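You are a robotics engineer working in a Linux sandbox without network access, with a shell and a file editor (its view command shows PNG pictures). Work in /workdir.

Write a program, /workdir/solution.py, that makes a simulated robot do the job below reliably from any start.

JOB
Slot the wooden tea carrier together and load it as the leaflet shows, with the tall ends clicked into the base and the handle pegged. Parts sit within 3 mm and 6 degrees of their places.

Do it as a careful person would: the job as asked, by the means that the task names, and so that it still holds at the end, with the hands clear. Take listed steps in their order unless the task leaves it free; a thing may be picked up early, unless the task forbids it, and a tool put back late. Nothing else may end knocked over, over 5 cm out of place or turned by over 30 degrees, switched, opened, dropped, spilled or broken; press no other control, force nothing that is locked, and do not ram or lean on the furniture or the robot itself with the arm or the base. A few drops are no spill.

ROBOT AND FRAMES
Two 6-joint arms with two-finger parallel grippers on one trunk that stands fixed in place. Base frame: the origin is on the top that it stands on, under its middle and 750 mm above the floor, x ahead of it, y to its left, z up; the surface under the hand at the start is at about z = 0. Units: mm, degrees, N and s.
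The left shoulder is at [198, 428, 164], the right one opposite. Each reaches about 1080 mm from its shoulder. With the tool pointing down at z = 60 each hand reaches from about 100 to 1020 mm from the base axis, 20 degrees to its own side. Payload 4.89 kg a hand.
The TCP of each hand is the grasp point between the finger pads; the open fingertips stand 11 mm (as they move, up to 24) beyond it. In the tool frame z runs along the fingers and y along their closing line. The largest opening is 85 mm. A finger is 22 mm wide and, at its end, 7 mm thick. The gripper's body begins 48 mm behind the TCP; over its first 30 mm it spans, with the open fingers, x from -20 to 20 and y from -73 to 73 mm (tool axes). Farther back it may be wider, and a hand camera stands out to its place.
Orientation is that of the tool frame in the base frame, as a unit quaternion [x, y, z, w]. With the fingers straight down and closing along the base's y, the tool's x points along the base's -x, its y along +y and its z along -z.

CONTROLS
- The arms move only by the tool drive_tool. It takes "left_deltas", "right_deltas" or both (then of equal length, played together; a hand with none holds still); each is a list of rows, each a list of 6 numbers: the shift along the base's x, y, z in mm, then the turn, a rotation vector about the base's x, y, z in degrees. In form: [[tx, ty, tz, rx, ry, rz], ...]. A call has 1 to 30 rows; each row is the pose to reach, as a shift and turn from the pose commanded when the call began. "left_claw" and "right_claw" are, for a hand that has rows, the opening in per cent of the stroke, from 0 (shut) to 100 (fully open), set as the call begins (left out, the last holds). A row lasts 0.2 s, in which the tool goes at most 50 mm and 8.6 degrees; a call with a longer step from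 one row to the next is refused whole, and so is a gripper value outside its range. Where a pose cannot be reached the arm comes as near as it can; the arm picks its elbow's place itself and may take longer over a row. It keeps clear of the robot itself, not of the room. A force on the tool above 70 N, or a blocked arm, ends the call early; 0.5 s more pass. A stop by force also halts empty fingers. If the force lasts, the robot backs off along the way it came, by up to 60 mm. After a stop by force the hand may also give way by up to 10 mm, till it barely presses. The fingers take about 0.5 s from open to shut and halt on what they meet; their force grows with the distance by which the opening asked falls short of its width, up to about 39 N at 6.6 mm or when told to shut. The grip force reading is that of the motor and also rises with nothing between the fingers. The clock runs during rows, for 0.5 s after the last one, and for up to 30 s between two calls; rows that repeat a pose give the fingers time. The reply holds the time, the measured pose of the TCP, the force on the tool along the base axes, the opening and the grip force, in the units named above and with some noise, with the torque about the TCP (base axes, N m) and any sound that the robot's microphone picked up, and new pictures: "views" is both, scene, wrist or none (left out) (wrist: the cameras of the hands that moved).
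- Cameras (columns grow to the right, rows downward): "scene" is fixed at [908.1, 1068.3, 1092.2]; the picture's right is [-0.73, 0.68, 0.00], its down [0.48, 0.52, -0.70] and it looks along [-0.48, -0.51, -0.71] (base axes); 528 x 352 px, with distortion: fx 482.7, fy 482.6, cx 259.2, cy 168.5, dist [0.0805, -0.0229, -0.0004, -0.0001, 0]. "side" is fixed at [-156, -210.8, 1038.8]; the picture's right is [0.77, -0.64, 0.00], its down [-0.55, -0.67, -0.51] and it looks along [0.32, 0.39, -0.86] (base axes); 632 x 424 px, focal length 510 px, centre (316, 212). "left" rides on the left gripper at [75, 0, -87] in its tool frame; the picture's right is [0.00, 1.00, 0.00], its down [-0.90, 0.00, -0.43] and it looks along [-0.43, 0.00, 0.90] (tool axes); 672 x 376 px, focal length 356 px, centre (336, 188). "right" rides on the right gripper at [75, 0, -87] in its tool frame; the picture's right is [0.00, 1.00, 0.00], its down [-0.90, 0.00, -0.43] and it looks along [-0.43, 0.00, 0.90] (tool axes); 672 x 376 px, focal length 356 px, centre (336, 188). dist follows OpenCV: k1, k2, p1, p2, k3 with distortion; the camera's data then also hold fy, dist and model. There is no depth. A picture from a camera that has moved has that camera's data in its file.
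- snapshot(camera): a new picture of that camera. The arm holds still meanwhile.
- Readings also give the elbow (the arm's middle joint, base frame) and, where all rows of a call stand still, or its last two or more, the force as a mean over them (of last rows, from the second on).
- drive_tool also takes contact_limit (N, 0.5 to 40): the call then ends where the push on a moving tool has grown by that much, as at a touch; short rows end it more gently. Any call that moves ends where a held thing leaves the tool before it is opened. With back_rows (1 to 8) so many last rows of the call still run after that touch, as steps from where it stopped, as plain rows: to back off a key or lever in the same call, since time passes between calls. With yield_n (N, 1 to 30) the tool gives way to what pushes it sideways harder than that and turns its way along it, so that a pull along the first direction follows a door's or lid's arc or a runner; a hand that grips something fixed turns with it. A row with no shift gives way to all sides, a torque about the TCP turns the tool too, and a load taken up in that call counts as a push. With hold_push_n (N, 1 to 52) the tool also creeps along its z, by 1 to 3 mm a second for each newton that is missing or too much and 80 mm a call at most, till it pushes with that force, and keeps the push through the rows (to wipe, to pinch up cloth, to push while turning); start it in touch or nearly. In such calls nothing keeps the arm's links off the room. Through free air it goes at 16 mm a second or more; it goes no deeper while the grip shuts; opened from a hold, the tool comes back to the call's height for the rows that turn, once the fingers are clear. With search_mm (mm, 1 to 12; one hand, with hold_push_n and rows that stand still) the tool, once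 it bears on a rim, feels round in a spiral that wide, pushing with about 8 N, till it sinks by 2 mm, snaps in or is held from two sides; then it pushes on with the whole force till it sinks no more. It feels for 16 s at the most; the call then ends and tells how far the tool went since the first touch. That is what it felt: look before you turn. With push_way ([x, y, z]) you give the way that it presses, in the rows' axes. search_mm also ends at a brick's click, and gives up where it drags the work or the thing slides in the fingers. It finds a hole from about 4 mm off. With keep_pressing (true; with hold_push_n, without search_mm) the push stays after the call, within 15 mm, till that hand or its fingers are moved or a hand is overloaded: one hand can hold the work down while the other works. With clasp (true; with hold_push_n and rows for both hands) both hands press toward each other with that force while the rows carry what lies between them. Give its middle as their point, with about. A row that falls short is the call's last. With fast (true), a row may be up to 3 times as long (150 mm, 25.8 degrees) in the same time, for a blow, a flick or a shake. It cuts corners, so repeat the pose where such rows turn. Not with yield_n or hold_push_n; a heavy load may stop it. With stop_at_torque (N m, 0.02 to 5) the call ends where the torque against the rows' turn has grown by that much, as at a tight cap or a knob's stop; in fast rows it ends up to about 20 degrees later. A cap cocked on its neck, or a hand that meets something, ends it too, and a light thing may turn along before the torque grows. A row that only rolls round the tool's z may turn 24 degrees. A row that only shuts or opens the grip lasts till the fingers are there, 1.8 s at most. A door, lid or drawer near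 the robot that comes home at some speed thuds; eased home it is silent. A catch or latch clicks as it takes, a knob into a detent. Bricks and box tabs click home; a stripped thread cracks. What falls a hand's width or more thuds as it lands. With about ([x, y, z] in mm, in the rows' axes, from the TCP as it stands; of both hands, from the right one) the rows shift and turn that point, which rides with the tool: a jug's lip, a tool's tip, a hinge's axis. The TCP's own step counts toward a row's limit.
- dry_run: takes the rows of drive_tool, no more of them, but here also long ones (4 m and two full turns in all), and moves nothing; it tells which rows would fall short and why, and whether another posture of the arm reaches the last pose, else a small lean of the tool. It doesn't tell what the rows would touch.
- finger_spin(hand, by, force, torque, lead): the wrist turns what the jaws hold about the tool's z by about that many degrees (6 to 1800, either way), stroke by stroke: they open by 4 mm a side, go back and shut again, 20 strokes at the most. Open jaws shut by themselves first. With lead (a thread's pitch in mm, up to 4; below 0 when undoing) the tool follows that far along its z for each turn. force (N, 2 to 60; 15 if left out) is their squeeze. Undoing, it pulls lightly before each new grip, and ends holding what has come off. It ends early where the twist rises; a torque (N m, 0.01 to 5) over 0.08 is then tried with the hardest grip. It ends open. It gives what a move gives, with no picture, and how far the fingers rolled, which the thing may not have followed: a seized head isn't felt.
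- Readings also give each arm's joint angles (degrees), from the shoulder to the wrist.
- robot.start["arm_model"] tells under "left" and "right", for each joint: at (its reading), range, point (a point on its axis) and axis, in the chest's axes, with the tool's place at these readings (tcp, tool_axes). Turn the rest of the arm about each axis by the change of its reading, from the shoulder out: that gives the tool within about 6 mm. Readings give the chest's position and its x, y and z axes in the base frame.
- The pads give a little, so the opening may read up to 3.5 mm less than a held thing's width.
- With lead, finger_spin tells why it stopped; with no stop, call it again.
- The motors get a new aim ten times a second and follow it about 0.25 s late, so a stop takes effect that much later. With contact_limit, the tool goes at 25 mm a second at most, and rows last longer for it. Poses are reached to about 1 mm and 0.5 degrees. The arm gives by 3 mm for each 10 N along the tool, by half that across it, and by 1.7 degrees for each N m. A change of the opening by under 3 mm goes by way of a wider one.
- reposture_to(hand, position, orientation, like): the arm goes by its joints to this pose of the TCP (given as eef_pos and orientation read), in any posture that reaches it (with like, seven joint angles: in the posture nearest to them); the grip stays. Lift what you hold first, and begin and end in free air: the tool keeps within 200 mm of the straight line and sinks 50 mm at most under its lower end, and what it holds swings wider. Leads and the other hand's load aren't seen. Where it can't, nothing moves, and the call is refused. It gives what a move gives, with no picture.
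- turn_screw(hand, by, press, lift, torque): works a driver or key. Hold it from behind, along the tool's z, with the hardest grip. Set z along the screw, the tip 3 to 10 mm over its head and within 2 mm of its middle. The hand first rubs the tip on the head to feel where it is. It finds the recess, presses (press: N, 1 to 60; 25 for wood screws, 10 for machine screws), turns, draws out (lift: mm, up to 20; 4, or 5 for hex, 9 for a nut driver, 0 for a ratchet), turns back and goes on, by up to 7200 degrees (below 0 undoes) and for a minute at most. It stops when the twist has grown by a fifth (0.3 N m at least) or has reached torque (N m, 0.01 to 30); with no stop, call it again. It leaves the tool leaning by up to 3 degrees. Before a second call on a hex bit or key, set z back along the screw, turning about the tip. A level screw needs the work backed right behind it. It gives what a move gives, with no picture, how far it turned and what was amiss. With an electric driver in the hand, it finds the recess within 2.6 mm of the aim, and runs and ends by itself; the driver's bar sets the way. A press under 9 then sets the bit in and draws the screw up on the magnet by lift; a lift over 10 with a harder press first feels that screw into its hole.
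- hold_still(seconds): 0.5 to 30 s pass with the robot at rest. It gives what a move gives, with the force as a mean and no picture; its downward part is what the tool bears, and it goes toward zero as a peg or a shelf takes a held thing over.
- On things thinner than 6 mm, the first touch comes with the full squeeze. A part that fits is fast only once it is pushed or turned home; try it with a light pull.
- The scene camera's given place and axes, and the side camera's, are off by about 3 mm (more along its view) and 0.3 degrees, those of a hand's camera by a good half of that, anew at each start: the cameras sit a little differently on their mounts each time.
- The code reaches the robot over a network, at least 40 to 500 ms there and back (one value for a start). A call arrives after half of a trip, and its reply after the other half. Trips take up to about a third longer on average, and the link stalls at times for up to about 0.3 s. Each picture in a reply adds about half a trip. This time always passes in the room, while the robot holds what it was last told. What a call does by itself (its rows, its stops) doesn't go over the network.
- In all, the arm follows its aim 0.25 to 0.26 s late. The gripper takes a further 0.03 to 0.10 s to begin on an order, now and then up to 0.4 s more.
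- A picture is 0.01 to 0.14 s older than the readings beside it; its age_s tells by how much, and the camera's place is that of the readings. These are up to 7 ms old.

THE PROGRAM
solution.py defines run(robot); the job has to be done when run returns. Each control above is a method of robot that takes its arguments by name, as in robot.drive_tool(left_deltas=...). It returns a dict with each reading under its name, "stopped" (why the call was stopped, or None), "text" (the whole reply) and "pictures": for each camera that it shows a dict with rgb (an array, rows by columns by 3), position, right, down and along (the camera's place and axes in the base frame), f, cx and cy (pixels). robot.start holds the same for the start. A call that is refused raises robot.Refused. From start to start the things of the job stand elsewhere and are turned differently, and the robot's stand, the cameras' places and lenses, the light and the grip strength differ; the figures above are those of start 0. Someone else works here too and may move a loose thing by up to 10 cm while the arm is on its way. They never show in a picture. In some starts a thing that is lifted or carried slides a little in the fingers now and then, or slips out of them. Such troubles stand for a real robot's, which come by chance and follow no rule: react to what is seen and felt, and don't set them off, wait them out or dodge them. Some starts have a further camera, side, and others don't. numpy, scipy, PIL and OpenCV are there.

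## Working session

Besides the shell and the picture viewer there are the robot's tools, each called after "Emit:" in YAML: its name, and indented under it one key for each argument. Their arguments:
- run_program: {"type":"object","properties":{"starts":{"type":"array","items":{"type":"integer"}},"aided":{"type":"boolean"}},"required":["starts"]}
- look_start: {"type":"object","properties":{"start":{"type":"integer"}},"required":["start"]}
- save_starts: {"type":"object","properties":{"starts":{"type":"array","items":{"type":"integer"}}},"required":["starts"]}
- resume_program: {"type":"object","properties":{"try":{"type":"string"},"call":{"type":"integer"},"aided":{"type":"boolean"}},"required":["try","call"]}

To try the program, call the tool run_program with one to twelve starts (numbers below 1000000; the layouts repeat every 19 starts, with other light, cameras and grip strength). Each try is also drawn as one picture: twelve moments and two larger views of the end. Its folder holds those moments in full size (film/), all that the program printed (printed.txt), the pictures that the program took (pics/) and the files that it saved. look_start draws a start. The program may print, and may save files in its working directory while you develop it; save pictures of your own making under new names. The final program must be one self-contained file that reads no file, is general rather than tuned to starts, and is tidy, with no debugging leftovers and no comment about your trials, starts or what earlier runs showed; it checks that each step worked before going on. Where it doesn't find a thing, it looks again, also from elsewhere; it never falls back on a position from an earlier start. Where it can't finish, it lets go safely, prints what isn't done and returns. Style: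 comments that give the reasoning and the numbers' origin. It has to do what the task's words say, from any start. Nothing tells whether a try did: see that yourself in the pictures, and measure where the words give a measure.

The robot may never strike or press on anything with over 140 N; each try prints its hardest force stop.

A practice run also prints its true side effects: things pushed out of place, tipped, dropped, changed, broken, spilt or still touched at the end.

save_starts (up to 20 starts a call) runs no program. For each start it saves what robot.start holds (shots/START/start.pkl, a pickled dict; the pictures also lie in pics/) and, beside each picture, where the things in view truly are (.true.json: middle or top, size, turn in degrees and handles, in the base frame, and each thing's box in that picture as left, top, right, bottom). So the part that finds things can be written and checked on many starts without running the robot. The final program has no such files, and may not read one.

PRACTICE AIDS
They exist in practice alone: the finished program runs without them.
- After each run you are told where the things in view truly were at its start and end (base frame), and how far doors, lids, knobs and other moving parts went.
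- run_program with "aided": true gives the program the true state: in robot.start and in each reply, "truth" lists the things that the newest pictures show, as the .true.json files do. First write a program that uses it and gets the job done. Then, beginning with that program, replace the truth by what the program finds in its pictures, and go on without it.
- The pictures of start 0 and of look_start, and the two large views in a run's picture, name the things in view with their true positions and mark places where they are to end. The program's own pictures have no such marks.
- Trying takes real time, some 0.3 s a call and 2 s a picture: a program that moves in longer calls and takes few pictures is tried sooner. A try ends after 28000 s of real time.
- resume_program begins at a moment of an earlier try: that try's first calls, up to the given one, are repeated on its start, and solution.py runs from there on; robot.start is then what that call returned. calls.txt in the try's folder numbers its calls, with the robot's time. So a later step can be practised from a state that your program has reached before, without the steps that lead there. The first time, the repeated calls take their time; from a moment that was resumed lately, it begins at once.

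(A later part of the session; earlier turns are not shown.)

```bash
cd /workdir && cat src/d_vision.py src/e_find.py
```

```text
# ---------------------------------------------------------------------------------------------
# Seeing: edge models fitted to the hand cameras' pictures
# ---------------------------------------------------------------------------------------------

LINEAR = ((np.arange(256) / 255) ** 2.2).astype(np.float32)  # grey levels as light


def edge_field(rgb):
    """Edge directions as doubled angles, so that an edge's two polarities agree. Contrast is
    relative, for shaded parts to count, and saturates well above the picture's grain."""
    levels = cv2.GaussianBlur(np.log(rgb.astype(np.float32) + 14), (0, 0), 0.8)
    gx, gy = (cv2.Sobel(levels, -1, *order, ksize=3) / 8 for order in ((1, 0), (0, 1)))
    xx, yy, xy = (np.sum(a * b, 2) for a, b in ((gx, gx), (gy, gy), (gx, gy)))
    floor = max(0.06 ** 2, 9 * np.median(xx + yy))
    return np.dstack([xx - yy, 2 * xy]) / (xx + yy + floor)[..., None]


class Sight:
    """What a hand's camera can see from a tool pose, with both arms in its way."""

    def __init__(self, arm, other, tool, q, picture):
        self.arm, self.mount, self.correction = arm, tool @ arm.lens, arm.eye
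        self.f, self.size = picture["f"], np.array(picture["rgb"].shape[1::-1])
        self.centre = np.array([picture["cx"], picture["cy"]]) - 0.5  # as an array index
        self.hands = [Thing(hand_shape(round(arm.gap)), tool),
                      Thing(hand_shape(round(other.gap)), other.tool)]
        self.links = np.concatenate(arm.link_balls(q)[0][:3] + other.link_balls(other.q)[0], 1)[0]

    @property
    def camera(self):
        return self.mount @ self.correction

    def project(self, points):
        """Array indices (column, row) of points; far outside for those behind the camera."""
        local = apply(inv(self.camera), points)
        return self.centre + self.f * local[..., :2] / np.maximum(local[..., 2:], 1e-3)

    def inside(self, pixels, border=2):
        return np.all((pixels > border) & (pixels < self.size - 1 - border), -1)

    def sees(self, points, things, own=None):
        """Which points are in the picture and not behind the robot or one of the things."""
        seen = self.inside(self.project(points), 5)
        seen[seen] = in_sight(self.camera[:3, 3], points[seen], [*self.hands, *things], self.links, own)
        return seen


class View(Sight):
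    """A hand camera's picture."""

    def __init__(self, arm, other, picture):
        super().__init__(arm, other, arm.tool, arm.q, picture)
        self.rgb = np.ascontiguousarray(picture["rgb"])
        self.light = LINEAR[self.rgb]
        self.field = edge_field(self.rgb)

    def edge_peaks(self, pixels, normals, reach):
        """Along each normal, the offsets and strengths of the four clearest colour steps."""
        offsets = np.arange(-reach - 1.5, reach + 1.6, 0.5)
        grid = pixels[:, None] + offsets[:, None] * normals[:, None]
        along = normals[:, None, ::-1] * (1, -1)
        profile = sum(cv2.remap(self.light, (grid + k * along).astype(np.float32), None,
                                cv2.INTER_CUBIC, borderMode=cv2.BORDER_REPLICATE) for k in (-1, 0, 1)) / 3
        profile = np.maximum(profile, 0)
        # A step is placed in linear light, where blur does not shift it, and weighed in grey levels.
        rise = norm(profile[:, 2:] - profile[:, :-2])
        grey = norm(np.sqrt(profile[:, 2:] + 0.002) - np.sqrt(profile[:, :-2] + 0.002))
        before, at, after = rise[:, :-2], rise[:, 1:-1], rise[:, 2:]
        strength = np.where((at >= before) & (at > after), grey[:, 1:-1], 0)
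        where = offsets[2:-2] + 0.25 * (before - after) / np.minimum(before - 2 * at + after, -1e-9)
        best = np.argsort(-strength, 1)[:, :4]
        return np.take_along_axis(where, best, 1), np.take_along_axis(strength, best, 1)


def in_sight(eye, points, things, balls, own=None):
    """Which points the eye sees past the things and the balls. The points lie on `own`."""
    seen = np.ones(len(points), bool)
    rays = points - eye
    lengths = norm(rays)
    rays = rays / lengths[:, None]

    def passing(centres):
        """How near each ray comes to each centre."""
        ahead = (centres - eye) @ rays.T
        nearest = np.clip(ahead, 0, lengths)
        return np.sqrt(np.maximum(norm(centres - eye)[:, None] ** 2 - nearest * (2 * ahead - nearest), 0))

    if len(balls):
        seen &= np.all(passing(balls[:, :3]) > balls[:, 3:], 0)
    for thing in things:
        near = seen & (passing(thing.middle[None])[0] < thing.shape.radius)
        if near.any():
            to_thing = inv(thing.pose)
            local = apply(to_thing, eye), apply(to_thing, points[near])
            grow = 1.5 if thing is not own else -4.0 if thing.shape.round else -1.0
            seen[near] = ~np.any([solid.hides(*local, grow) for solid in thing.shape.solids], 0)
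    return seen


def edges_in(view, members, things):
    """Points and tangents of the members' edges that the view shows apart from each other."""
    found = []
    for number, thing in enumerate(members):
        points, tangents, edge = thing.shape.edges_seen_from(apply(inv(thing.pose), view.camera[:3, 3]))
        points = apply(thing.pose, points)
        seen = view.sees(points, {*things, *members}, thing)
        found.append(np.c_[points, tangents @ thing.pose[:3, :3].T, edge + 1000 * number][seen])
    found = np.vstack(found)
    pixels = view.project(found[:, :3])
    ahead = view.project(found[:, :3] + found[:, 3:6]) - pixels
    scale = view.f / norm(found[:, :3] - view.camera[:3, 3])
    keep = norm(ahead) > 0.25 * scale  # not seen end-on
    return found[keep, :3], found[keep, 3:6], found[keep, 6]


def picture_normals(view, points, tangents):
    pixels = view.project(points)
    return pixels, unit(view.project(points + tangents) - pixels)[..., ::-1] * (1, -1)


class Body:
    """Things that move as one in a fit. `spread` is how far they may be off: shifts and turns
    in the axes of `frame`."""

    def __init__(self, members, spread, frame=None):
        self.members, self.spread = members, np.maximum(spread, 1e-3)
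        # Rebuilt from six numbers, since rounding errors in a rotation would grow from fit to fit.
        self.frame = self.prior = twist(untwist(members[0].pose if frame is None else frame))
        self.offsets = [twist(untwist(inv(self.frame) @ thing.pose)) for thing in members]
        self.share, self.count = 0.0, 0  # of its edge points in sight, those that were found

    def shift(self, step):
        self.place(self.frame @ twist(step))

    def place(self, frame):
        self.frame = frame
        for thing, offset in zip(self.members, self.offsets):
            thing.pose = frame @ offset


def fit(views, bodies, things, loose=None, doubt=(2.0, 1.0, 0.5)):
    """Moves the bodies until their edges lie on those in the views.

    The camera of the arm `loose` may move as well. `doubt` is how many pixels the edges may be
    off, round by round.
    """
    camera_spread = np.array([2, 2, 2, 0.35, 0.35, 0.35])  # what the mounts and readings are off
    spread = np.concatenate([body.spread for body in bodies] + [camera_spread])
    nudge = np.zeros(6)
    for blur in doubt:
        sightings = []
        for index, body in enumerate(bodies):
            for view in views:
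                points, tangents, edges = edges_in(view, body.members, things)
                if len(points):
                    pixels, normals = picture_normals(view, points, tangents)
                    offsets, strengths = view.edge_peaks(pixels, normals, np.ceil(2.5 * blur + 0.5))
                    sightings.append((index, view, apply(inv(body.frame), points), normals,
                                      np.sum(pixels * normals, 1)[:, None] + offsets,
                                      strengths ** 2 / (strengths ** 2 + 0.04 ** 2) * (strengths + 0.1),
                                      crowded(pixels, normals, edges)))
        for _ in range(6):
            off = np.concatenate([untwist(inv(b.prior) @ b.frame) for b in bodies] + [nudge])
            normal, right = np.diag(spread ** -2.0), -off / spread ** 2
            hits = np.zeros((len(bodies), 2))
            for index, view, local, normals, peaks, strengths, crowd in sightings:
                to_camera = inv(view.camera) @ bodies[index].frame
                seen = apply(to_camera, local)
                misses = peaks - np.sum((view.centre + view.f * seen[:, :2] / seen[:, 2:]) * normals, 1)[:, None]
                likely = strengths * np.exp(-0.5 * (misses / blur) ** 2)
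                miss = np.take_along_axis(misses, likely.argmax(1)[:, None], 1)[:, 0]
                weight = likely.max(1) / (likely.max(1) + 0.05) * np.where(crowd, 0.15, 1) / (0.3 + blur) ** 2
                slope = view.f / seen[:, 2:] * np.c_[normals, -np.sum(normals * seen[:, :2], 1) / seen[:, 2]]
                rows = np.zeros((len(miss), len(spread)))
                in_body = slope @ to_camera[:3, :3]
                rows[:, 6 * index:6 * index + 6] = np.c_[in_body, np.radians(np.cross(local, in_body))]
                if view.arm is loose:
                    rows[:, -6:] = -np.c_[slope, np.radians(np.cross(seen, slope))]
                normal += rows.T * weight @ rows
                right += rows.T @ (weight * miss)
                hits[index] += np.sum((np.abs(miss) < 1) & (likely.max(1) > 0.01)), len(miss)
            step = np.linalg.solve(normal, right)
            for index, body in enumerate(bodies):
                body.shift(step[6 * index:6 * index + 6])
            nudge += step[-6:]
            for view in views:
                if view.arm is loose:
                    view.correction = view.correction @ twist(step[-6:])
    errors = np.sqrt(np.diag(np.linalg.inv(normal)))
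    for index, body in enumerate(bodies):
        body.share, body.count = hits[index, 0] / max(hits[index, 1], 1), hits[index, 0]
        body.error = errors[6 * index:6 * index + 6]


def crowded(pixels, normals, edges):
    """Which edge points have another edge running beside them, too near to tell the two apart."""
    first, second = cKDTree(pixels).query_pairs(7, output_type="ndarray").T
    beside = ((edges[first] != edges[second]) & (np.abs(np.sum(normals[first] * normals[second], 1)) > 0.95)
              & (np.abs(np.sum((pixels[first] - pixels[second]) * normals[first], 1)) < 2.2)
              & (np.abs(np.sum((pixels[first] - pixels[second]) * normals[first], 1)) > 0.5))
    return np.isin(np.arange(len(pixels)), np.r_[first[beside], second[beside]])


def agreement(view, points, tangents, changes, blur=0.0):
    """How well the picture's edges run along the given ones after each of the pose changes:
    the sum over the points, from -1 to 1 each, and the number of points in the picture."""
    field = cv2.GaussianBlur(view.field, (0, 0), blur) if blur else view.field
    sums, counts = np.zeros((2, len(changes)))
    to_camera = (inv(view.camera) @ changes).astype(np.float32)
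    points, tangents = np.c_[points, np.ones(len(points))].T.astype(np.float32), tangents.T.astype(np.float32)
    for start in range(0, len(changes), 2000):
        part = np.s_[start:start + 2000]
        p, t = to_camera[part, :3] @ points, to_camera[part, :3, :3] @ tangents
        depth = np.maximum(p[:, 2], 1e-3)
        u, v = p[:, 0] / depth, p[:, 1] / depth
        du, dv = t[:, 0] - u * t[:, 2], t[:, 1] - v * t[:, 2]
        u, v = (np.float32(c) + np.float32(view.f) * w for c, w in zip(view.centre, (u, v)))
        found = cv2.remap(field, u, v, cv2.INTER_LINEAR)
        sums[part] = np.sum((found[..., 0] * (dv * dv - du * du) - found[..., 1] * 2 * du * dv)
                            / (du * du + dv * dv + 1e-6), 1)
        counts[part] = np.sum((u > 0) & (u < view.size[0] - 1) & (v > 0) & (v < view.size[1] - 1), 1)
    return sums, counts


def grid_of(ranges, steps):
    """Pose changes on a grid: six half-ranges and steps, for shifts and turns."""
    axes = [np.arange(-(r // s), r // s + 0.5) * s if r else [0.0] for r, s in zip(ranges, steps)]
    grid = np.stack(np.meshgrid(*axes, indexing="ij"), -1).reshape(-1, 6)
    changes = np.tile(np.eye(4), (len(grid), 1, 1))
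    changes[:, :3, :3] = Rotation.from_rotvec(grid[:, 3:], degrees=True).as_matrix()
    changes[:, :3, 3] = grid[:, :3]
    return changes


def scan(views, body, things, ranges, pixels=1.5):
    """Puts the body at the pose on a grid where its edges agree best, so that a fit does not
    settle on a neighbouring edge. Returns the mean agreement there."""
    middle = body.members[0].middle
    step = pixels * min(norm(view.camera[:3, 3] - middle) / view.f for view in views)
    lever = max(norm(t.middle - body.frame[:3, 3]) + 0.7 * t.shape.radius for t in body.members)
    frames = body.frame @ grid_of(ranges, [step] * 3 + [np.degrees(step / lever)] * 3)
    total = np.zeros((2, len(frames)))
    for view in views:
        points, tangents, _ = edges_in(view, body.members, things)
        if len(points):
            few = np.s_[::1 + len(points) // 160]
            total += agreement(view, points[few], tangents[few], frames @ inv(body.frame), pixels / 2)
    scores = total[0] / (total[1] + 10)
    body.place(frames[scores.argmax()])
    body.prior = body.frame
    return scores.max()


def support(views, members, things):
    """The mean agreement of the members' edges with the views where they now stand; it tends
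    to 0 where few of them are in sight."""
    total = np.zeros(2)
    for view in views:
        points, tangents, _ = edges_in(view, members, things)
        if len(points):
            total += np.ravel(agreement(view, points, tangents, np.eye(4)[None]))
    return total[0] / (total[1] + 8)


# ---------------------------------------------------------------------------------------------
# Finding things anywhere on the table
# ---------------------------------------------------------------------------------------------

TABLE = (-100.0, 740.0), (-640.0, 920.0)  # x and y of the part that is searched
# Edges agree by 0.5 to 0.9 where a thing is, by 0.3 if it is far and dim, and by 0.45 at the
# most where another thing mimics it from afar.
DOUBTFUL, PRESENT, SURE = 0.25, 0.38, 0.55

# Colours as ranges of log(red / blue) and log(red / green), wide enough for the cameras' casts.
TINTS = {CUP: ((-0.2, 0.6), (-0.2, 0.2)), CREAMER: ((-0.25, 0.9), (-0.2, 0.4)),
         POT: ((-2, -0.15), (-1, 0)), LID: ((-2, -0.3), (-1, -0.1)),
         PEG: ((0.3, 1.6), (0.1, 0.7)), RAIL: ((0.3, 2), (0.42, 2))}


def ring_points(radius, z):
    return [(radius * np.cos(a), radius * np.sin(a), z) for a in np.arange(12) * np.pi / 6]


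SKINS = {CUP: ring_points(26, 68), CREAMER: ring_points(21, 74), POT: ring_points(25, 58),
         LID: ring_points(18, 8), PEG: ring_points(2, 40), RAIL: beads((-100, 0, 41), (100, 0, 41), 20)}


def right_colour(views, thing, things):
    """Whether a thing has its colour in most of the views that show it."""
    if thing.shape not in TINTS:
        return True
    points, tints = apply(thing.pose, SKINS[thing.shape]), []
    for view in views:
        seen = view.sees(points, [other for other in things if other is not thing])
        columns, rows = np.round(view.project(points[seen])).astype(int).T
        levels = np.log(view.rgb[rows, columns] + 14.0)
        tints += list(levels[:, :1] - levels[:, [2, 1]])
    low, high = np.transpose(TINTS[thing.shape])
    return len(tints) > 0 and np.mean(np.all((tints > low) & (tints < high), 1)) > 0.4


class Chart:
    """The views redrawn on the table's grid as if all in them lay at one height. What truly
    lies at that height falls on the same cells in all of them."""

    def __init__(self, views, things, height, region, cell=2.0):
        self.cell = cell
        self.xs, self.ys = (np.arange(low, high, cell) for low, high in region)
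        points = np.stack(np.meshgrid(self.xs, self.ys, [height]), -1)[:, :, 0]
        self.edges = np.zeros(points.shape[:2], np.complex64)
        self.count = np.zeros(points.shape[:2], np.float32)
        self.warmth = np.zeros(points.shape[:2], np.float32)  # red above blue, as of bare wood
        for view in views:
            coarse = points[2::5, 2::5]
            seen = view.sees(coarse.reshape(-1, 3), things).reshape(coarse.shape[:2])
            seen = cv2.resize(seen.astype(np.float32), points.shape[1::-1]) > 0.7
            if seen.any():
                box = ndimage.find_objects(seen.astype(int))[0]
                rgb = cv2.remap(view.rgb, view.project(points[box]).astype(np.float32), None,
                                cv2.INTER_LINEAR, borderMode=cv2.BORDER_REPLICATE)
                self.edges[box] += seen[box] * (edge_field(rgb) @ (1, 1j))
                self.warmth[box] += seen[box] * (rgb[..., 0].astype(float) - rgb[..., 2])
                self.count[box] += seen[box]

    def agreement(self, points, tangents):
        """For a pattern of edges put down at each cell: the summed agreement, and the count."""
        cells = np.round(points[:, :2] / self.cell).astype(int)
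        reach = np.abs(cells).max()
        kernel = np.zeros((2 * reach + 1, 2 * reach + 1), np.complex64)
        kernel[cells[:, 1] + reach, cells[:, 0] + reach] = -(tangents[:, :2] @ (1, 1j)) ** 2

        def spread(values, weights):
            return cv2.filter2D(np.ascontiguousarray(values), -1, np.ascontiguousarray(weights),
                                borderType=cv2.BORDER_CONSTANT)

        return np.array([spread(self.edges.real, kernel.real) + spread(self.edges.imag, kernel.imag),
                         spread(self.count, np.abs(kernel))])

    def peaks(self, scores, least, yaws=0):
        """Poses on the table where the scores are highest for 12 mm around, the best first."""
        tops = (scores == ndimage.maximum_filter(scores, int(24 / self.cell))) & (scores > least)
        rows, columns = np.argwhere(tops)[np.argsort(-scores[tops])[:80]].T
        yaws = np.broadcast_to(yaws, scores.shape)[rows, columns]
        return [pose(x, y, 0, yaw) for x, y, yaw in zip(self.xs[columns], self.ys[rows], yaws)]


class Kit:
    """Things that stand together, as (shape, pose in the first one's frame); the heights of
    their clearest edges, and the turn after which they look the same."""

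    def __init__(self, members, heights, period=0, number=1):
        self.members, self.heights, self.period, self.number = members, heights, period, number
        self.shape = members[0][0]

    def at(self, frame):
        group = [Thing(shape, frame @ offset) for shape, offset in self.members]
        for thing in group:
            thing.group = group
        return group

    def pattern(self, height):
        """Points and tangents of the level top edges at one height."""
        rows = [np.c_[apply(offset, shape.samples[:, :3]), shape.samples[:, 3:6] @ offset[:3, :3].T]
                [np.maximum(shape.samples[:, 8], shape.samples[:, 11]) > 0.9] for shape, offset in self.members]
        rows = np.vstack(rows)
        rows = rows[np.abs(rows[:, 2] - height) < 1.5]
        return rows[:, :3], rows[:, 3:]


HERE = np.eye(4)
KITS = [Kit([(BASE, HERE)], [18], 180),
        Kit([(END_RACK, HERE)] + [(TALL_END if abs(y) > 20 else CROSS, pose(0, y, RACK_FLOOR))
                                  for y in (-60, -20, 20, 60)], [18, 57], 180),
        Kit([(RAIL_RACK, HERE)] + [(CENTRE if y < 0 else RAIL, pose(0, y, RACK_FLOOR))
                                   for y in (-40, 0, 40)], [18, 47], 360),
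        Kit([(BAR, pose(z=BAR_REST))], [38], 180), Kit([(BAR_RACK, HERE)], [24], 180),
        Kit([(CUP, HERE)], [68], number=4), Kit([(POT, HERE)], [58]), Kit([(LID, HERE)], [6.5, 26]),
        Kit([(CREAMER, HERE)], [74]), Kit([(PEG, HERE)], [], number=2)]
LYING = pose(z=7, pitch=90) @ pose(z=-36)  # a peg on its side, about the middle of its head


def edge_guesses(views, things, kit, region):
    """A list, in a list, of the poses at which a kit's top edges agree best with the charts."""
    layers = [(Chart(views, things, height, region, 3.5 if kit.period else 2.0), *kit.pattern(height))
              for height in kit.heights]
    chart = layers[0][0]
    best, best_yaw = np.full(chart.count.shape, -1.0), np.zeros(chart.count.shape)
    for yaw in np.arange(0, min(kit.period, 180) or 1, 3.0):
        turn = pose(yaw=yaw)
        total, count = sum(layer.agreement(apply(turn, points), apply(turn, tangents))
                           for layer, points, tangents in layers)
        scores = total / (count + 0.5 * sum(len(points) for _, points, _ in layers))
        best_yaw[scores > best] = yaw
        best = np.maximum(best, scores)
    return [chart.peaks(best, 0.1, best_yaw)]


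def peg_guesses(views, things, region):
    """Lists of poses of a standing and of a lying peg, where a spot of its head's size is warmer
    than its surroundings. It is too small to be told by its edges alone."""
    guesses = []
    for height, posture in ((40, HERE), (7, LYING)):
        chart = Chart(views, things, height, region)
        spot, around = (cv2.GaussianBlur(chart.warmth, (0, 0), width / chart.cell)
                        / (cv2.GaussianBlur(chart.count, (0, 0), width / chart.cell) + 0.2) for width in (4, 14))
        guesses.append([at @ posture for at in chart.peaks((spot - around) * (chart.count > 0), 6)])
    return guesses


def around(thing, reach):
    """The region of the table within reach of a thing."""
    return tuple((middle - reach, middle + reach) for middle in thing.middle[:2])


def overlaps(thing, others):
    """Whether a thing would stand inside one of the others."""
    low, high = thing.shape.low, thing.shape.high
    core = [(low + high) / 2 + (high - low) * np.array(share) for share in itertools.product(
        (-0.3, 0, 0.3), (-0.3, 0, 0.3), (-0.4, 0, 0.3))]
    return gaps_to(others, np.c_[apply(thing.pose, core), np.ones(len(core))][None])[0] < 0


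def fit_on_table(views, group, things, reach, swing):
    """Fits things that stand or lie on the table as one, within `reach` mm and `swing` degrees
    of their poses, and returns how well their edges then agree."""
    first = group[0]
    frame = pose(*apply(first.pose, (0, 0, 36 if first.shape is PEG else 0))[:2])
    body = Body(group, [4, 4, 0, 0, 0, swing and 10], frame)
    scan(views, body, things, [reach, reach, 0, 0, 0, swing])
    fit(views, [body], things)
    return support(views, group, things)


def sightings(views, things, kit, region=TABLE):
    """(agreement, things) for the places among the known things where a kit seems to stand,
    the likeliest first."""
    found = []
    for guesses in edge_guesses(views, things, kit, region) if kit.heights else peg_guesses(views, things, region):
        free = (guess for guess in guesses if not overlaps(kit.at(guess)[0], things))
        for guess in itertools.islice(free, kit.number + (1 if kit.period else 3)):
            swing = 180 if kit.shape is CREAMER or tilt_of(guess) > 45 else 3 if kit.period else 0
            for turn in (0, 180) if kit.period == 360 else (0,):
                group = kit.at(guess @ pose(yaw=turn))
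                score = fit_on_table(views, group, things, 5, swing)
                if all(right_colour(views, thing, things + group) for thing in group):
                    found.append((score, group))
    return sorted(found, key=lambda sighting: -sighting[0])


def find_leaflet(views):
    """The leaflet, as the place of a white border with something darker outside; or None."""
    def border(inset):
        up = np.array([0.5, 0, 0.866])
        corners = [up * v + Y * u for u, v in ((inset - 210, 300), (inset - 210, inset),
                                               (210 - inset, inset), (210 - inset, 300))]
        return np.vstack([np.linspace(start, end, 11) for start, end in zip(corners, corners[1:])])

    frames = pose(520, 140) @ grid_of([140, 600, 0, 0, 0, 12], [8, 12, 1, 1, 1, 3])
    total = np.zeros((2, len(frames)))
    for view in views:
        white = view.rgb.min(2) / np.float32(255)
        for part in np.array_split(np.arange(len(frames)), 8):
            inner, outer = (view.project(border(inset) @ frames[part, :3, :3].transpose(0, 2, 1)
                                         + frames[part, None, :3, 3]).astype(np.float32) for inset in (10, -10))
            seen = view.inside(inner) & view.inside(outer)
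            step = cv2.remap(white, inner, None, cv2.INTER_LINEAR) - cv2.remap(white, outer, None, cv2.INTER_LINEAR)
            total[:, part] += np.sum(step * seen, 1), np.sum(seen, 1)
    leaflet = Thing(LEAFLET, frames[np.argmax(total[0] / (total[1] + 20))])
    return leaflet if fit_on_table(views, [leaflet], [], 14, 3) > PRESENT else None


def find_in_hand(views, body, things):
    """Puts a held thing, whose body has the tool's frame, where it shows best. Between the pads
    it can only slide and turn in their plane; a small slide is likelier than a large one."""
    start, tried = body.frame, []
    for ranges, pixels in (([4, 0, 4, 0, 3, 0], 1.5), ([24, 0, 18, 0, 36, 0], 3.5)):
        body.place(start)
        scan(views, body, things, ranges, pixels)
        scan(views, body, things, [3, 0, 3, 0, 2, 0], 1.0)
        tried.append((support(views, body.members, things) - 0.05 * len(tried), body.frame))
    body.place(max(tried, key=lambda option: option[0])[1])
    body.prior = body.frame
```

```bash
cd /workdir && cat src/f_eyes.py src/g_plan.py
```

```text
# ---------------------------------------------------------------------------------------------
# Looking about
# ---------------------------------------------------------------------------------------------

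CAMERA_TILT = 25.5  # of a hand camera's view against the fingers
SURVEY_HEIGHT = 520.0  # 1.5 mm a pixel, so that a peg's head is 10 pixels wide


class Eyes:
    """Takes the cameras where they can see, and keeps the things' poses up to date."""

    def __init__(self, rig):
        self.rig, self.robot = rig, rig.robot
        self.spots = np.array([(x, y, 30.0) for x in range(-90, 671, 40) for y in range(-590, 811, 40)])

    def look(self, arm):
        picture = self.robot.snapshot(camera=arm.name)["pictures"][arm.name]
        arm.tool = moved(camera_pose(picture) @ inv(arm.lens), arm.level * Z)  # the newest reading
        if arm.held:
            arm.held.pose = arm.tool @ arm.grip
        return View(arm, self.rig.other(arm), picture)

    def vantages(self, arm, points, distances, downs, heading=None, subject=(), runs=()):
        """(cost, tool pose) from which the arm's camera sees the points, the best first.

        The camera stands at one of the distances, looks down at one of the angles, and as nearly
        along `heading` as it can. `runs` are what the other arm has to do meanwhile.
        """
        rig, other, middle = self.rig, self.rig.other(arm), points.mean(0)
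        tools, costs = [], []
        for yaw, (i, down), (j, distance) in itertools.product(
                range(0, 360, 15), enumerate(downs), enumerate(distances)):
            # The fingers hang into the picture, so the subject goes 8 degrees below its middle.
            tool = tool_at(0, 0, 0, yaw, 98 - down - CAMERA_TILT)
            eye = middle - distance * pose(yaw=yaw, pitch=down)[:3, 0]
            tools.append(moved(tool, eye - (tool @ arm.lens)[:3, 3]))
            askew = 0 if heading is None else min(abs(wrap(yaw - h)) for h in np.atleast_1d(heading))
            costs.append(6 * i + 4 * j + (askew / 12) ** 2)
        angles = arm.solve(tools)
        costs = np.array(costs) + 0.04 * norm(angles - arm.q)
        picture = self.robot.start["pictures"][arm.name]
        things = [thing for thing in rig.things if thing not in subject]
        partner = None if runs else rig.post(other)
        found = []
        for k in np.argsort(costs)[:np.isfinite(costs).sum()]:
            if found and costs[k] > min(cost for cost, _ in found):
                break
            if rig.slack(arm, angles[k], partner=partner)[0] < 3:
                continue
            sight = Sight(arm, other, tools[k], angles[k], picture)
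            if not runs:  # the other arm can be sent out of the way
                sight.hands.pop()
            hidden = 1 - sight.sees(points, things).mean()
            if hidden < 0.7 and (not runs or rig.room_for(other, runs, arm.all_balls(angles[k])) >= 0):
                found.append((costs[k] + 100 * hidden, tools[k]))
        return sorted(found, key=lambda option: option[0])

    def view_of(self, arms, points, distances, downs, heading=None, subject=(), runs=()):
        """A picture of the points by whichever of the arms sees them best; None if none can."""
        options = [(cost, arm, tool) for arm in arms
                   for cost, tool in self.vantages(arm, points, distances, downs, heading, subject, runs)]
        for _, arm, tool in sorted(options, key=lambda option: option[0])[:3]:
            try:
                self.rig.travel(arm, tool, alone=bool(runs))
            except NoWay:
                continue
            return self.look(arm)
        return None

    def next_survey_view(self, earlier, region=TABLE):
        """Takes the picture that adds the most to the earlier ones of a region of the table."""
        rig, options = self.rig, []
        low, high = np.transpose(region)
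        spots = self.spots[np.all((self.spots[:, :2] > low) & (self.spots[:, :2] < high), 1)]
        wanted = np.ones(len(spots))
        for view in earlier:
            near = np.minimum(600 / norm(spots - view.camera[:3, 3]), 1) ** 4
            wanted *= 1 - 0.7 * near * view.sees(spots, KEEP_OUT)
        # A shoulder that turns outward sweeps low over the table, where the tall ends may stand.
        wary = not any(thing.shape is TALL_END for thing in rig.things)
        for arm in rig.arms:
            tools = []
            for x, y, yaw, down in itertools.product(range(50, 501, 150), range(-550, 751, 130),
                                                     range(0, 360, 30), (90, 70)):
                tool = tool_at(0, 0, 0, yaw, 98 - down - CAMERA_TILT)
                tools.append(moved(tool, (x, y, SURVEY_HEIGHT) - (tool @ arm.lens)[:3, 3]))
            angles = arm.solve(tools)
            picture = self.robot.start["pictures"][arm.name]
            sight = Sight(arm, rig.other(arm), arm.tool, arm.q, picture)
            for tool, q in zip(tools, angles):
                if q[0] > (-45 if wary else -120):
                    sight.mount = tool @ arm.lens
                    worth = wanted * np.minimum(600 / norm(spots - sight.mount[:3, 3]), 1) ** 4
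                    worth *= sight.inside(sight.project(spots), 15) / (1 + norm(q - arm.q) / 1000)
                    worth *= min([1] + [0.2 + norm(view.mount[:3, 3] - sight.mount[:3, 3]) / 300
                                        for view in earlier])
                    options.append((worth.sum(), worth, arm, tool, q))
        options.sort(key=lambda option: -option[0])
        tried = []
        for most, worth, arm, tool, q in options[:400]:
            if tried and 0.8 * most < max(option[0] for option in tried):
                break
            if rig.slack(arm, q)[0] > 0:
                sight = Sight(arm, rig.other(arm), tool, q, self.robot.start["pictures"][arm.name])
                tried.append((worth[sight.sees(spots, KEEP_OUT)].sum(), arm, tool))
        for _, arm, tool in sorted(tried, key=lambda option: -option[0])[:8]:
            try:
                rig.travel(arm, tool, alone=True)
            except NoWay:
                continue
            return self.look(arm)
        raise Trouble("no hand can get a further view of the table")

    def calibrate(self, base):
        """Measures how each camera sits on its mount, and each arm's height error.

        The base is the gauge: it must come out the same from above and from two sides, and flat
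        on the table.
        """
        rig = self.rig
        corners = apply(base.pose, [(x, y, BASE_TOP) for x in (-134, 0, 134) for y in (-98, 0, 98)])
        for arm in rig.arms:
            toward = np.degrees(np.arctan2(*(base.middle - arm.hub)[1::-1]))
            views = [self.view_of([arm], corners, (320, 370, 430), downs, toward + turn, [base])
                     for downs, turn in (((85, 75), 0), ((52, 62, 72), -65), ((52, 62, 72), 65))]
            views = [view for view in views if view]
            body = Body([base], [5, 5, 3, 0.3, 0.3, 2])
            scan(views[:1], body, rig.things, [9, 9, 0, 0, 0, 3])
            fit(views, [body], rig.things, arm, (4, 2, 1, 0.5, 0.5))
            if support(views, [base], rig.things) < PRESENT:
                raise Trouble("the base is not where it was seen")
            arm.eye, arm.level = views[0].correction, -base.pose[2, 3]
            arm.tool, arm.aim = moved(arm.tool, arm.level * Z), moved(arm.aim, arm.level * Z)
            base.pose = pose(*base.pose[:2, 3], 0, yaw_of(base.pose))

    def survey(self):
        """Finds all that is on the table, large things first so that they mask the small."""
        rig = self.rig
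        for arm in rig.arms:
            rig.line(arm, moved(arm.tool, (420 - arm.tool[2, 3]) * Z))
        rig.things = [Thing(Shape("unseen", [block(400, 800, -700, 900, 0, 280)]), HERE)]
        views, leaflet = [], None
        while len(views) < 7 or leaflet is None:
            if len(views) == 14:
                raise Trouble("the leaflet is nowhere to be seen")
            views.append(self.next_survey_view(views))
            leaflet = find_leaflet(views) if len(views) >= 7 else None
        rig.things = [leaflet]
        for kit in KITS[:2]:
            self.find(kit, views)
        self.calibrate(rig.things[1])
        for view in views:
            view.mount, view.correction = moved(view.mount, view.arm.level * Z), view.arm.eye
        for kit in KITS[2:]:
            bar = [thing for thing in rig.things if thing.shape is BAR]
            self.find(kit, views, around(bar[0], 150) if kit.shape is BAR_RACK else TABLE)

    def find(self, kit, views, region=TABLE, tries=8):
        """Adds the things of a kit that are not yet known. Doubtful ones get a closer look, and
        while one is missing the region is viewed from further places."""
        rig, doubted = self.rig, []
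        for _ in range(tries):
            for score, group in sightings(views, KEEP_OUT + rig.things, kit, region):
                if score < DOUBTFUL or overlaps(group[0], rig.things + doubted):
                    continue
                if score > SURE or self.closer_look(group):
                    rig.things += group
                    for board in (thing for thing in group if thing.shape is CENTRE):
                        scan(views, Body([board], [1] * 6), rig.things, [20, 0, 0, 0, 0, 0], 0.7)  # its slot is long
                    if sum(thing.shape is kit.shape for thing in rig.things) >= kit.number:
                        return group
                else:
                    doubted.append(group[0])
            views.append(self.next_survey_view(views, region))
        raise Trouble(f"a {kit.shape.name} is nowhere to be seen")

    def closer_look(self, group):
        things = self.rig.things
        self.rig.things = things + group
        points = np.vstack([apply(thing.pose, thing.shape.samples[::5, :3]) for thing in group])
        distances = (300, 350, 420) if group[0].shape.round else (400, 460)
        view = self.view_of(self.rig.arms, points, distances, (70, 85, 55), subject=group)
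        self.rig.things = things
        return view is not None and self.confirm(group, [view])

    def confirm(self, group, views, reach=9.0):
        """Fits things that stand on the table as one, near where they are believed to be.
        Returns whether they are there; if not, the belief stays."""
        things, before = self.rig.things, [thing.pose for thing in group]
        first = group[0]
        swing = 180 if first.shape is CREAMER else 12 if tilt_of(first.pose) > 45 else 0 if first.shape.round else 3
        if (fit_on_table(views, group, things, reach, swing) > PRESENT
                and right_colour(views, first, things)):
            return True
        for thing, old in zip(group, before):
            thing.pose = old
        return False


# ---------------------------------------------------------------------------------------------
# Choosing a hand and a grip for a move from the table to a place
# ---------------------------------------------------------------------------------------------

LEAN_COSTS = {0: 0, 15: 6, 30: 14, 45: 24, 60: 36}


class Grip:
    """The tool's pose in a thing's frame, the width between the pads there, and the openings
    to come and to go with. The cheaper grips are preferred."""

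    def __init__(self, cost, tool, width, come, go):
        self.cost, self.tool, self.width, self.come, self.go = cost, tool, width, come, go


def leans(most):
    """(cost, lean) up to the given one, either way."""
    return [(cost, side * lean) for lean, cost in LEAN_COSTS.items() if lean <= most
            for side in ((1, -1) if lean else (1,))]


def pinch(x, y, yaw, lean, floor, top, width):
    """The tool pose that has the pads' lowest corner at the height `floor`, and the part of
    the 22 mm pads that is below `top` centred on (x, y)."""
    side, rise = np.sign(lean) or 1, (top - floor) / 2
    sine, cosine = np.sin(np.radians(abs(lean))), np.cos(np.radians(lean))
    # Where the pads' section at half that height begins and ends, from the corner toward the wrist.
    ends = (max(-rise * cosine / (sine + 1e-9), (rise * sine - 22) / cosine), rise * sine / cosine)
    tool = tool_at(0, 0, 0, 0, lean)
    corner = apply(tool, (11 * side, 0, fingertip(width)))
    return pose(x, y, 0, yaw) @ moved(tool, (side * np.mean(ends), 0, floor) - corner)


def grips_for(thing):
    """The grips on a thing as it stands."""
    shape = thing.shape

    def on_board(floor, places):
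        return [Grip(cost + abs(x) / 4, pinch(x, 0, yaw, lean, floor, floor + 30, 8), 8, 24, 16)
                for x in places for yaw in (0, 180) for cost, lean in leans(30)]

    def on_wall(radius, top, width):
        """One finger inside. Its flat pad bridges the wall's curve, which adds 2.7 mm."""
        return [Grip(cost + extra, pinch(0, radius - width / 2, yaw, lean, top - depth, top, width),
                     width, 22, 13)
                for extra, depth in ((0, 18), (3, 13)) for yaw in (0, 180) for cost, lean in leans(15)]

    def round_rim(extra, top, width, yaws):
        return [Grip(extra + cost + abs(wrap(yaw, 180)) / 3, pinch(0, 0, yaw, lean, top - 21, top, width),
                     width, width + 18, width + 9) for yaw in yaws for cost, lean in leans(60)]

    if shape is TALL_END:  # the pads bear above and below the window
        return on_board(94, [0])
    if shape is CROSS:     # the tips stay 8 mm above the rack
        return on_board(21, [0, -37, 37])
    if shape in (CENTRE, RAIL):
        return on_board(18, [0, -12, 12] + ([-76, 76] if shape is RAIL else []))
    if shape is BAR:       # by the 31 mm that stay outside the tall end, or by the middle
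        return [Grip(cost, pinch(x, 0, yaw, lean, -2, 14, 18), 18, 34, 28)
                for x in (-137, 0) for yaw in (0, 180) for cost, lean in leans(30)]
    if shape is PEG and tilt_of(thing.pose) > 45:  # leaning one way now, and the other way later
        return [Grip(abs(lean - 45), inv(LYING) @ pinch(4, 0, yaw, lean * (1 if yaw else -1), 1.5, 15, 15),
                     15, 32, 24) for yaw in (0, 180) for lean in (45, 35, 55)]
    if shape is PEG:       # off the pads' middle, which else would rub on the tall end
        return [Grip(cost, pinch(x, 0, 0, lean, 27, 50, 15), 15, 32, 24)
                for x in (-3, 3) for cost, lean in leans(60)]
    if shape is CUP:       # fingers round a cup would meet the tall end or the bar
        return on_wall(27.5, 68, 5.9) + round_rim(10, 68, 55, [0])
    if shape is POT:
        return on_wall(27, 58, 6.2) + round_rim(10, 58, 54, [0])
    if shape is CREAMER:   # beside the spout
        return round_rim(0, 74, 43, [yaw + turn for yaw in (0, 180) for turn in (0, -22, 22, -44, 44)])
    return [Grip(cost, pinch(0, 0, 0, lean, 12.5, 27, 15), 15, 36, 24) for cost, lean in leans(60)]


def same_looking(shape):
    """The turns after which a thing is as it was."""
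    if shape is CREAMER:
        return [np.eye(4)]
    return [pose(yaw=yaw) for yaw in range(0, 360, 15 if shape.round else 180)]


class Place:
    """A part's pose on its host and the poses on its way there, in the host's frame. It may be
    let go `drop` mm above. `entries` number the poses that a tip reaches through a window."""

    def __init__(self, host, at, way, cost=0, drop=0, entries=()):
        self.host, self.at, self.way = host, at, way
        self.cost, self.drop, self.entries = cost, drop, entries

    @property
    def pose(self):
        return self.host.pose @ self.at


def lifted(tool, gap, load=None):
    """The tool pose straight above from which hand and load pass over everything."""
    points = apply(tool, hand_balls(round(gap))[:, :3])
    if load:
        points = np.vstack([points, apply(tool @ load[1], load[0].balls[:, :3])])
    return moved(tool, max(OVER_ALL + 5 - points[:, 2].min(), 5) * Z)


class Plan:
    """Who takes a thing how, and to which place. The turns are from same_looking."""

    def __init__(self, arm, thing, grip, turn_in=HERE, place=None, turn_out=HERE):
        self.arm, self.thing, self.grip = arm, thing, grip
        self.turn_in, self.place, self.turn_out = turn_in, place, turn_out

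    @property
    def grasp(self):
        return self.thing.pose @ self.turn_in @ self.grip.tool

    @property
    def goal(self):
        return self.place.pose @ self.turn_out

    @property
    def hold(self):
        """The thing's pose in the tool frame: as measured once it is held."""
        return self.arm.grip if self.arm.held else inv(self.grip.tool)

    def tools(self):
        """The tool's poses from the start of the way to the place."""
        place = self.place
        return [place.host.pose @ T @ self.turn_out @ inv(self.hold) for T in (*place.way, place.at)]

    def taking(self, things):
        """The runs down to the thing and up with it."""
        thing, grip = self.thing, self.grip
        tool, load = self.grasp, (thing.shape, inv(grip.tool))
        under = [thing] + [other for other in things if other.shape in (END_RACK, RAIL_RACK, BAR_RACK)
                           and norm(other.middle - thing.middle) < 100 and not thing.shape.round]
        return [Run([lifted(tool, grip.come), tool], grip.come, gripped=[thing], margin=1.5),
                Run([tool, lifted(tool, grip.width, load)], grip.width, load, [thing], under, margin=1)]

    def putting(self):
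        """The runs into the place and away from it."""
        *way, end = self.tools()
        end, load = moved(end, self.place.drop * Z), (self.thing.shape, self.hold)
        return [Run([lifted(way[0], self.grip.width, load), *way, end], self.grip.width, load,
                    [self.thing], self.place.host.group, margin=1.5),
                Run([end, lifted(end, self.grip.go)], self.grip.go, gripped=[self.thing], margin=1.5)]


class Planner:
    """Finds the cheapest plans, away from the tool poses at which an arm has had trouble."""

    def __init__(self, rig):
        self.rig, self.shunned = rig, []

    def cheapest(self, plans, runs_of, extras, bound):
        """(cost, plan) of the best of plans that share arm, thing and grip; (inf, None) if none
        is below the bound. Short joint moves are preferred, and room to spare."""
        def tightness(slack):
            return np.where(slack < 0, np.inf, 2.5 * np.maximum(8 - slack, 0))

        rig, arm, best = self.rig, plans[0].arm, (np.inf, None)
        post, runs = rig.post(rig.other(arm)), [runs_of(plan) for plan in plans]
        ends = [first.poses[-1] for first, _ in runs]
        angles = arm.solve(ends)
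        costs = extras + 0.02 * norm(angles - arm.q) + 0.03 * np.maximum(np.abs(angles[:, 5]) - 120, 0)
        for tool in (tool for who, tool in self.shunned if who is arm):
            costs += [np.interp(norm(delta(tool, end)), (0, 25, 100, 150), (60, 20, 10, 0)) for end in ends]
        # The pose in which the two runs meet tells the least that each plan can cost.
        least, live = np.full(len(plans), np.inf), costs < bound
        if live.any():
            slack = np.min([rig.slack(arm, angles[live], run, post) for run in runs[0]], 0)
            least[live] = costs[live] + tightness(slack)
        for k in np.argsort(least):
            if least[k] >= min(bound, best[0] - 3):
                break
            cost = costs[k] + tightness(rig.room_for(arm, runs[k], post))
            if cost < min(bound, best[0]) and any(True for _ in rig.rests_for(arm, runs[k])):
                best = cost, plans[k]
        return best

    def best_put(self, arm, thing, grip, places, bound=np.inf):
        plans = [Plan(arm, thing, grip, HERE, place, turn) for place in places
                 for turn in same_looking(thing.shape)]
        return self.cheapest(plans, Plan.putting, np.array([plan.place.cost for plan in plans]), bound)

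    def choose(self, things, places):
        """The cheapest plan that takes one of the things to one of the places, or None."""
        least, best = np.inf, None
        options = [(grip, thing) for thing in things for grip in grips_for(thing)]
        for grip, thing in sorted(options, key=lambda option: option[0].cost):
            for arm in self.rig.arms:
                plans = [Plan(arm, thing, grip, turn) for turn in same_looking(thing.shape)]
                cost, plan = self.cheapest(plans, lambda p: p.taking(self.rig.things), grip.cost, least)
                more, put = self.best_put(arm, thing, grip, places, least - cost) if plan else (0, None)
                if put:
                    plan.place, plan.turn_out = put.place, put.turn_out
                    least, best = cost + more, plan
        return best

    def spots(self, thing, count=6):
        """Places on the open table, well within both arms' reach, where a thing can be set down."""
        grid = np.array([(x, y, 30, 0) for x in range(120, 581, 20) for y in range(-500, 601, 20)], float)
        others = [other for other in self.rig.things + KEEP_OUT if other is not thing]
        room = gaps_to(others, grid[:, None], 200) - norm(thing.shape.high[:2])
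        near, far = np.sort([norm(grid[:, :2] - arm.hub[:2]) for arm in self.rig.arms], 0)
        costs = np.where(room < 12, np.inf, 0.3 * np.maximum(70 - room, 0) + 0.2 * np.maximum(280 - near, 0)
                         + 0.05 * np.maximum(far - 850, 0) + 0.01 * norm(grid[:, :3] - thing.middle))
        places = []
        for _ in range(count):
            k = costs.argmin()
            if np.isfinite(costs[k]):
                for yaw in range(0, 360, 45) if len(same_looking(thing.shape)) < 3 else [0]:
                    at = pose(*grid[k, :2], 0, yaw)
                    places.append(Place(GROUND, at, [moved(at, 20 * Z)], costs[k]))
                costs[norm(grid - grid[k]) < 110] = np.inf
        return places

    def relay(self, thing, places):
        """A plan to a spot on the table from which another grip or hand can take a thing on."""
        spots, start = self.spots(thing), thing.pose
        for _ in range(4):
            plan = self.choose([thing], spots) if spots else None
            if plan is None:
                return None
            thing.pose = plan.goal
            onward = self.choose([thing], places)
            thing.pose = start
            if onward:
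                return plan
            spots.remove(plan.place)
        return None
```

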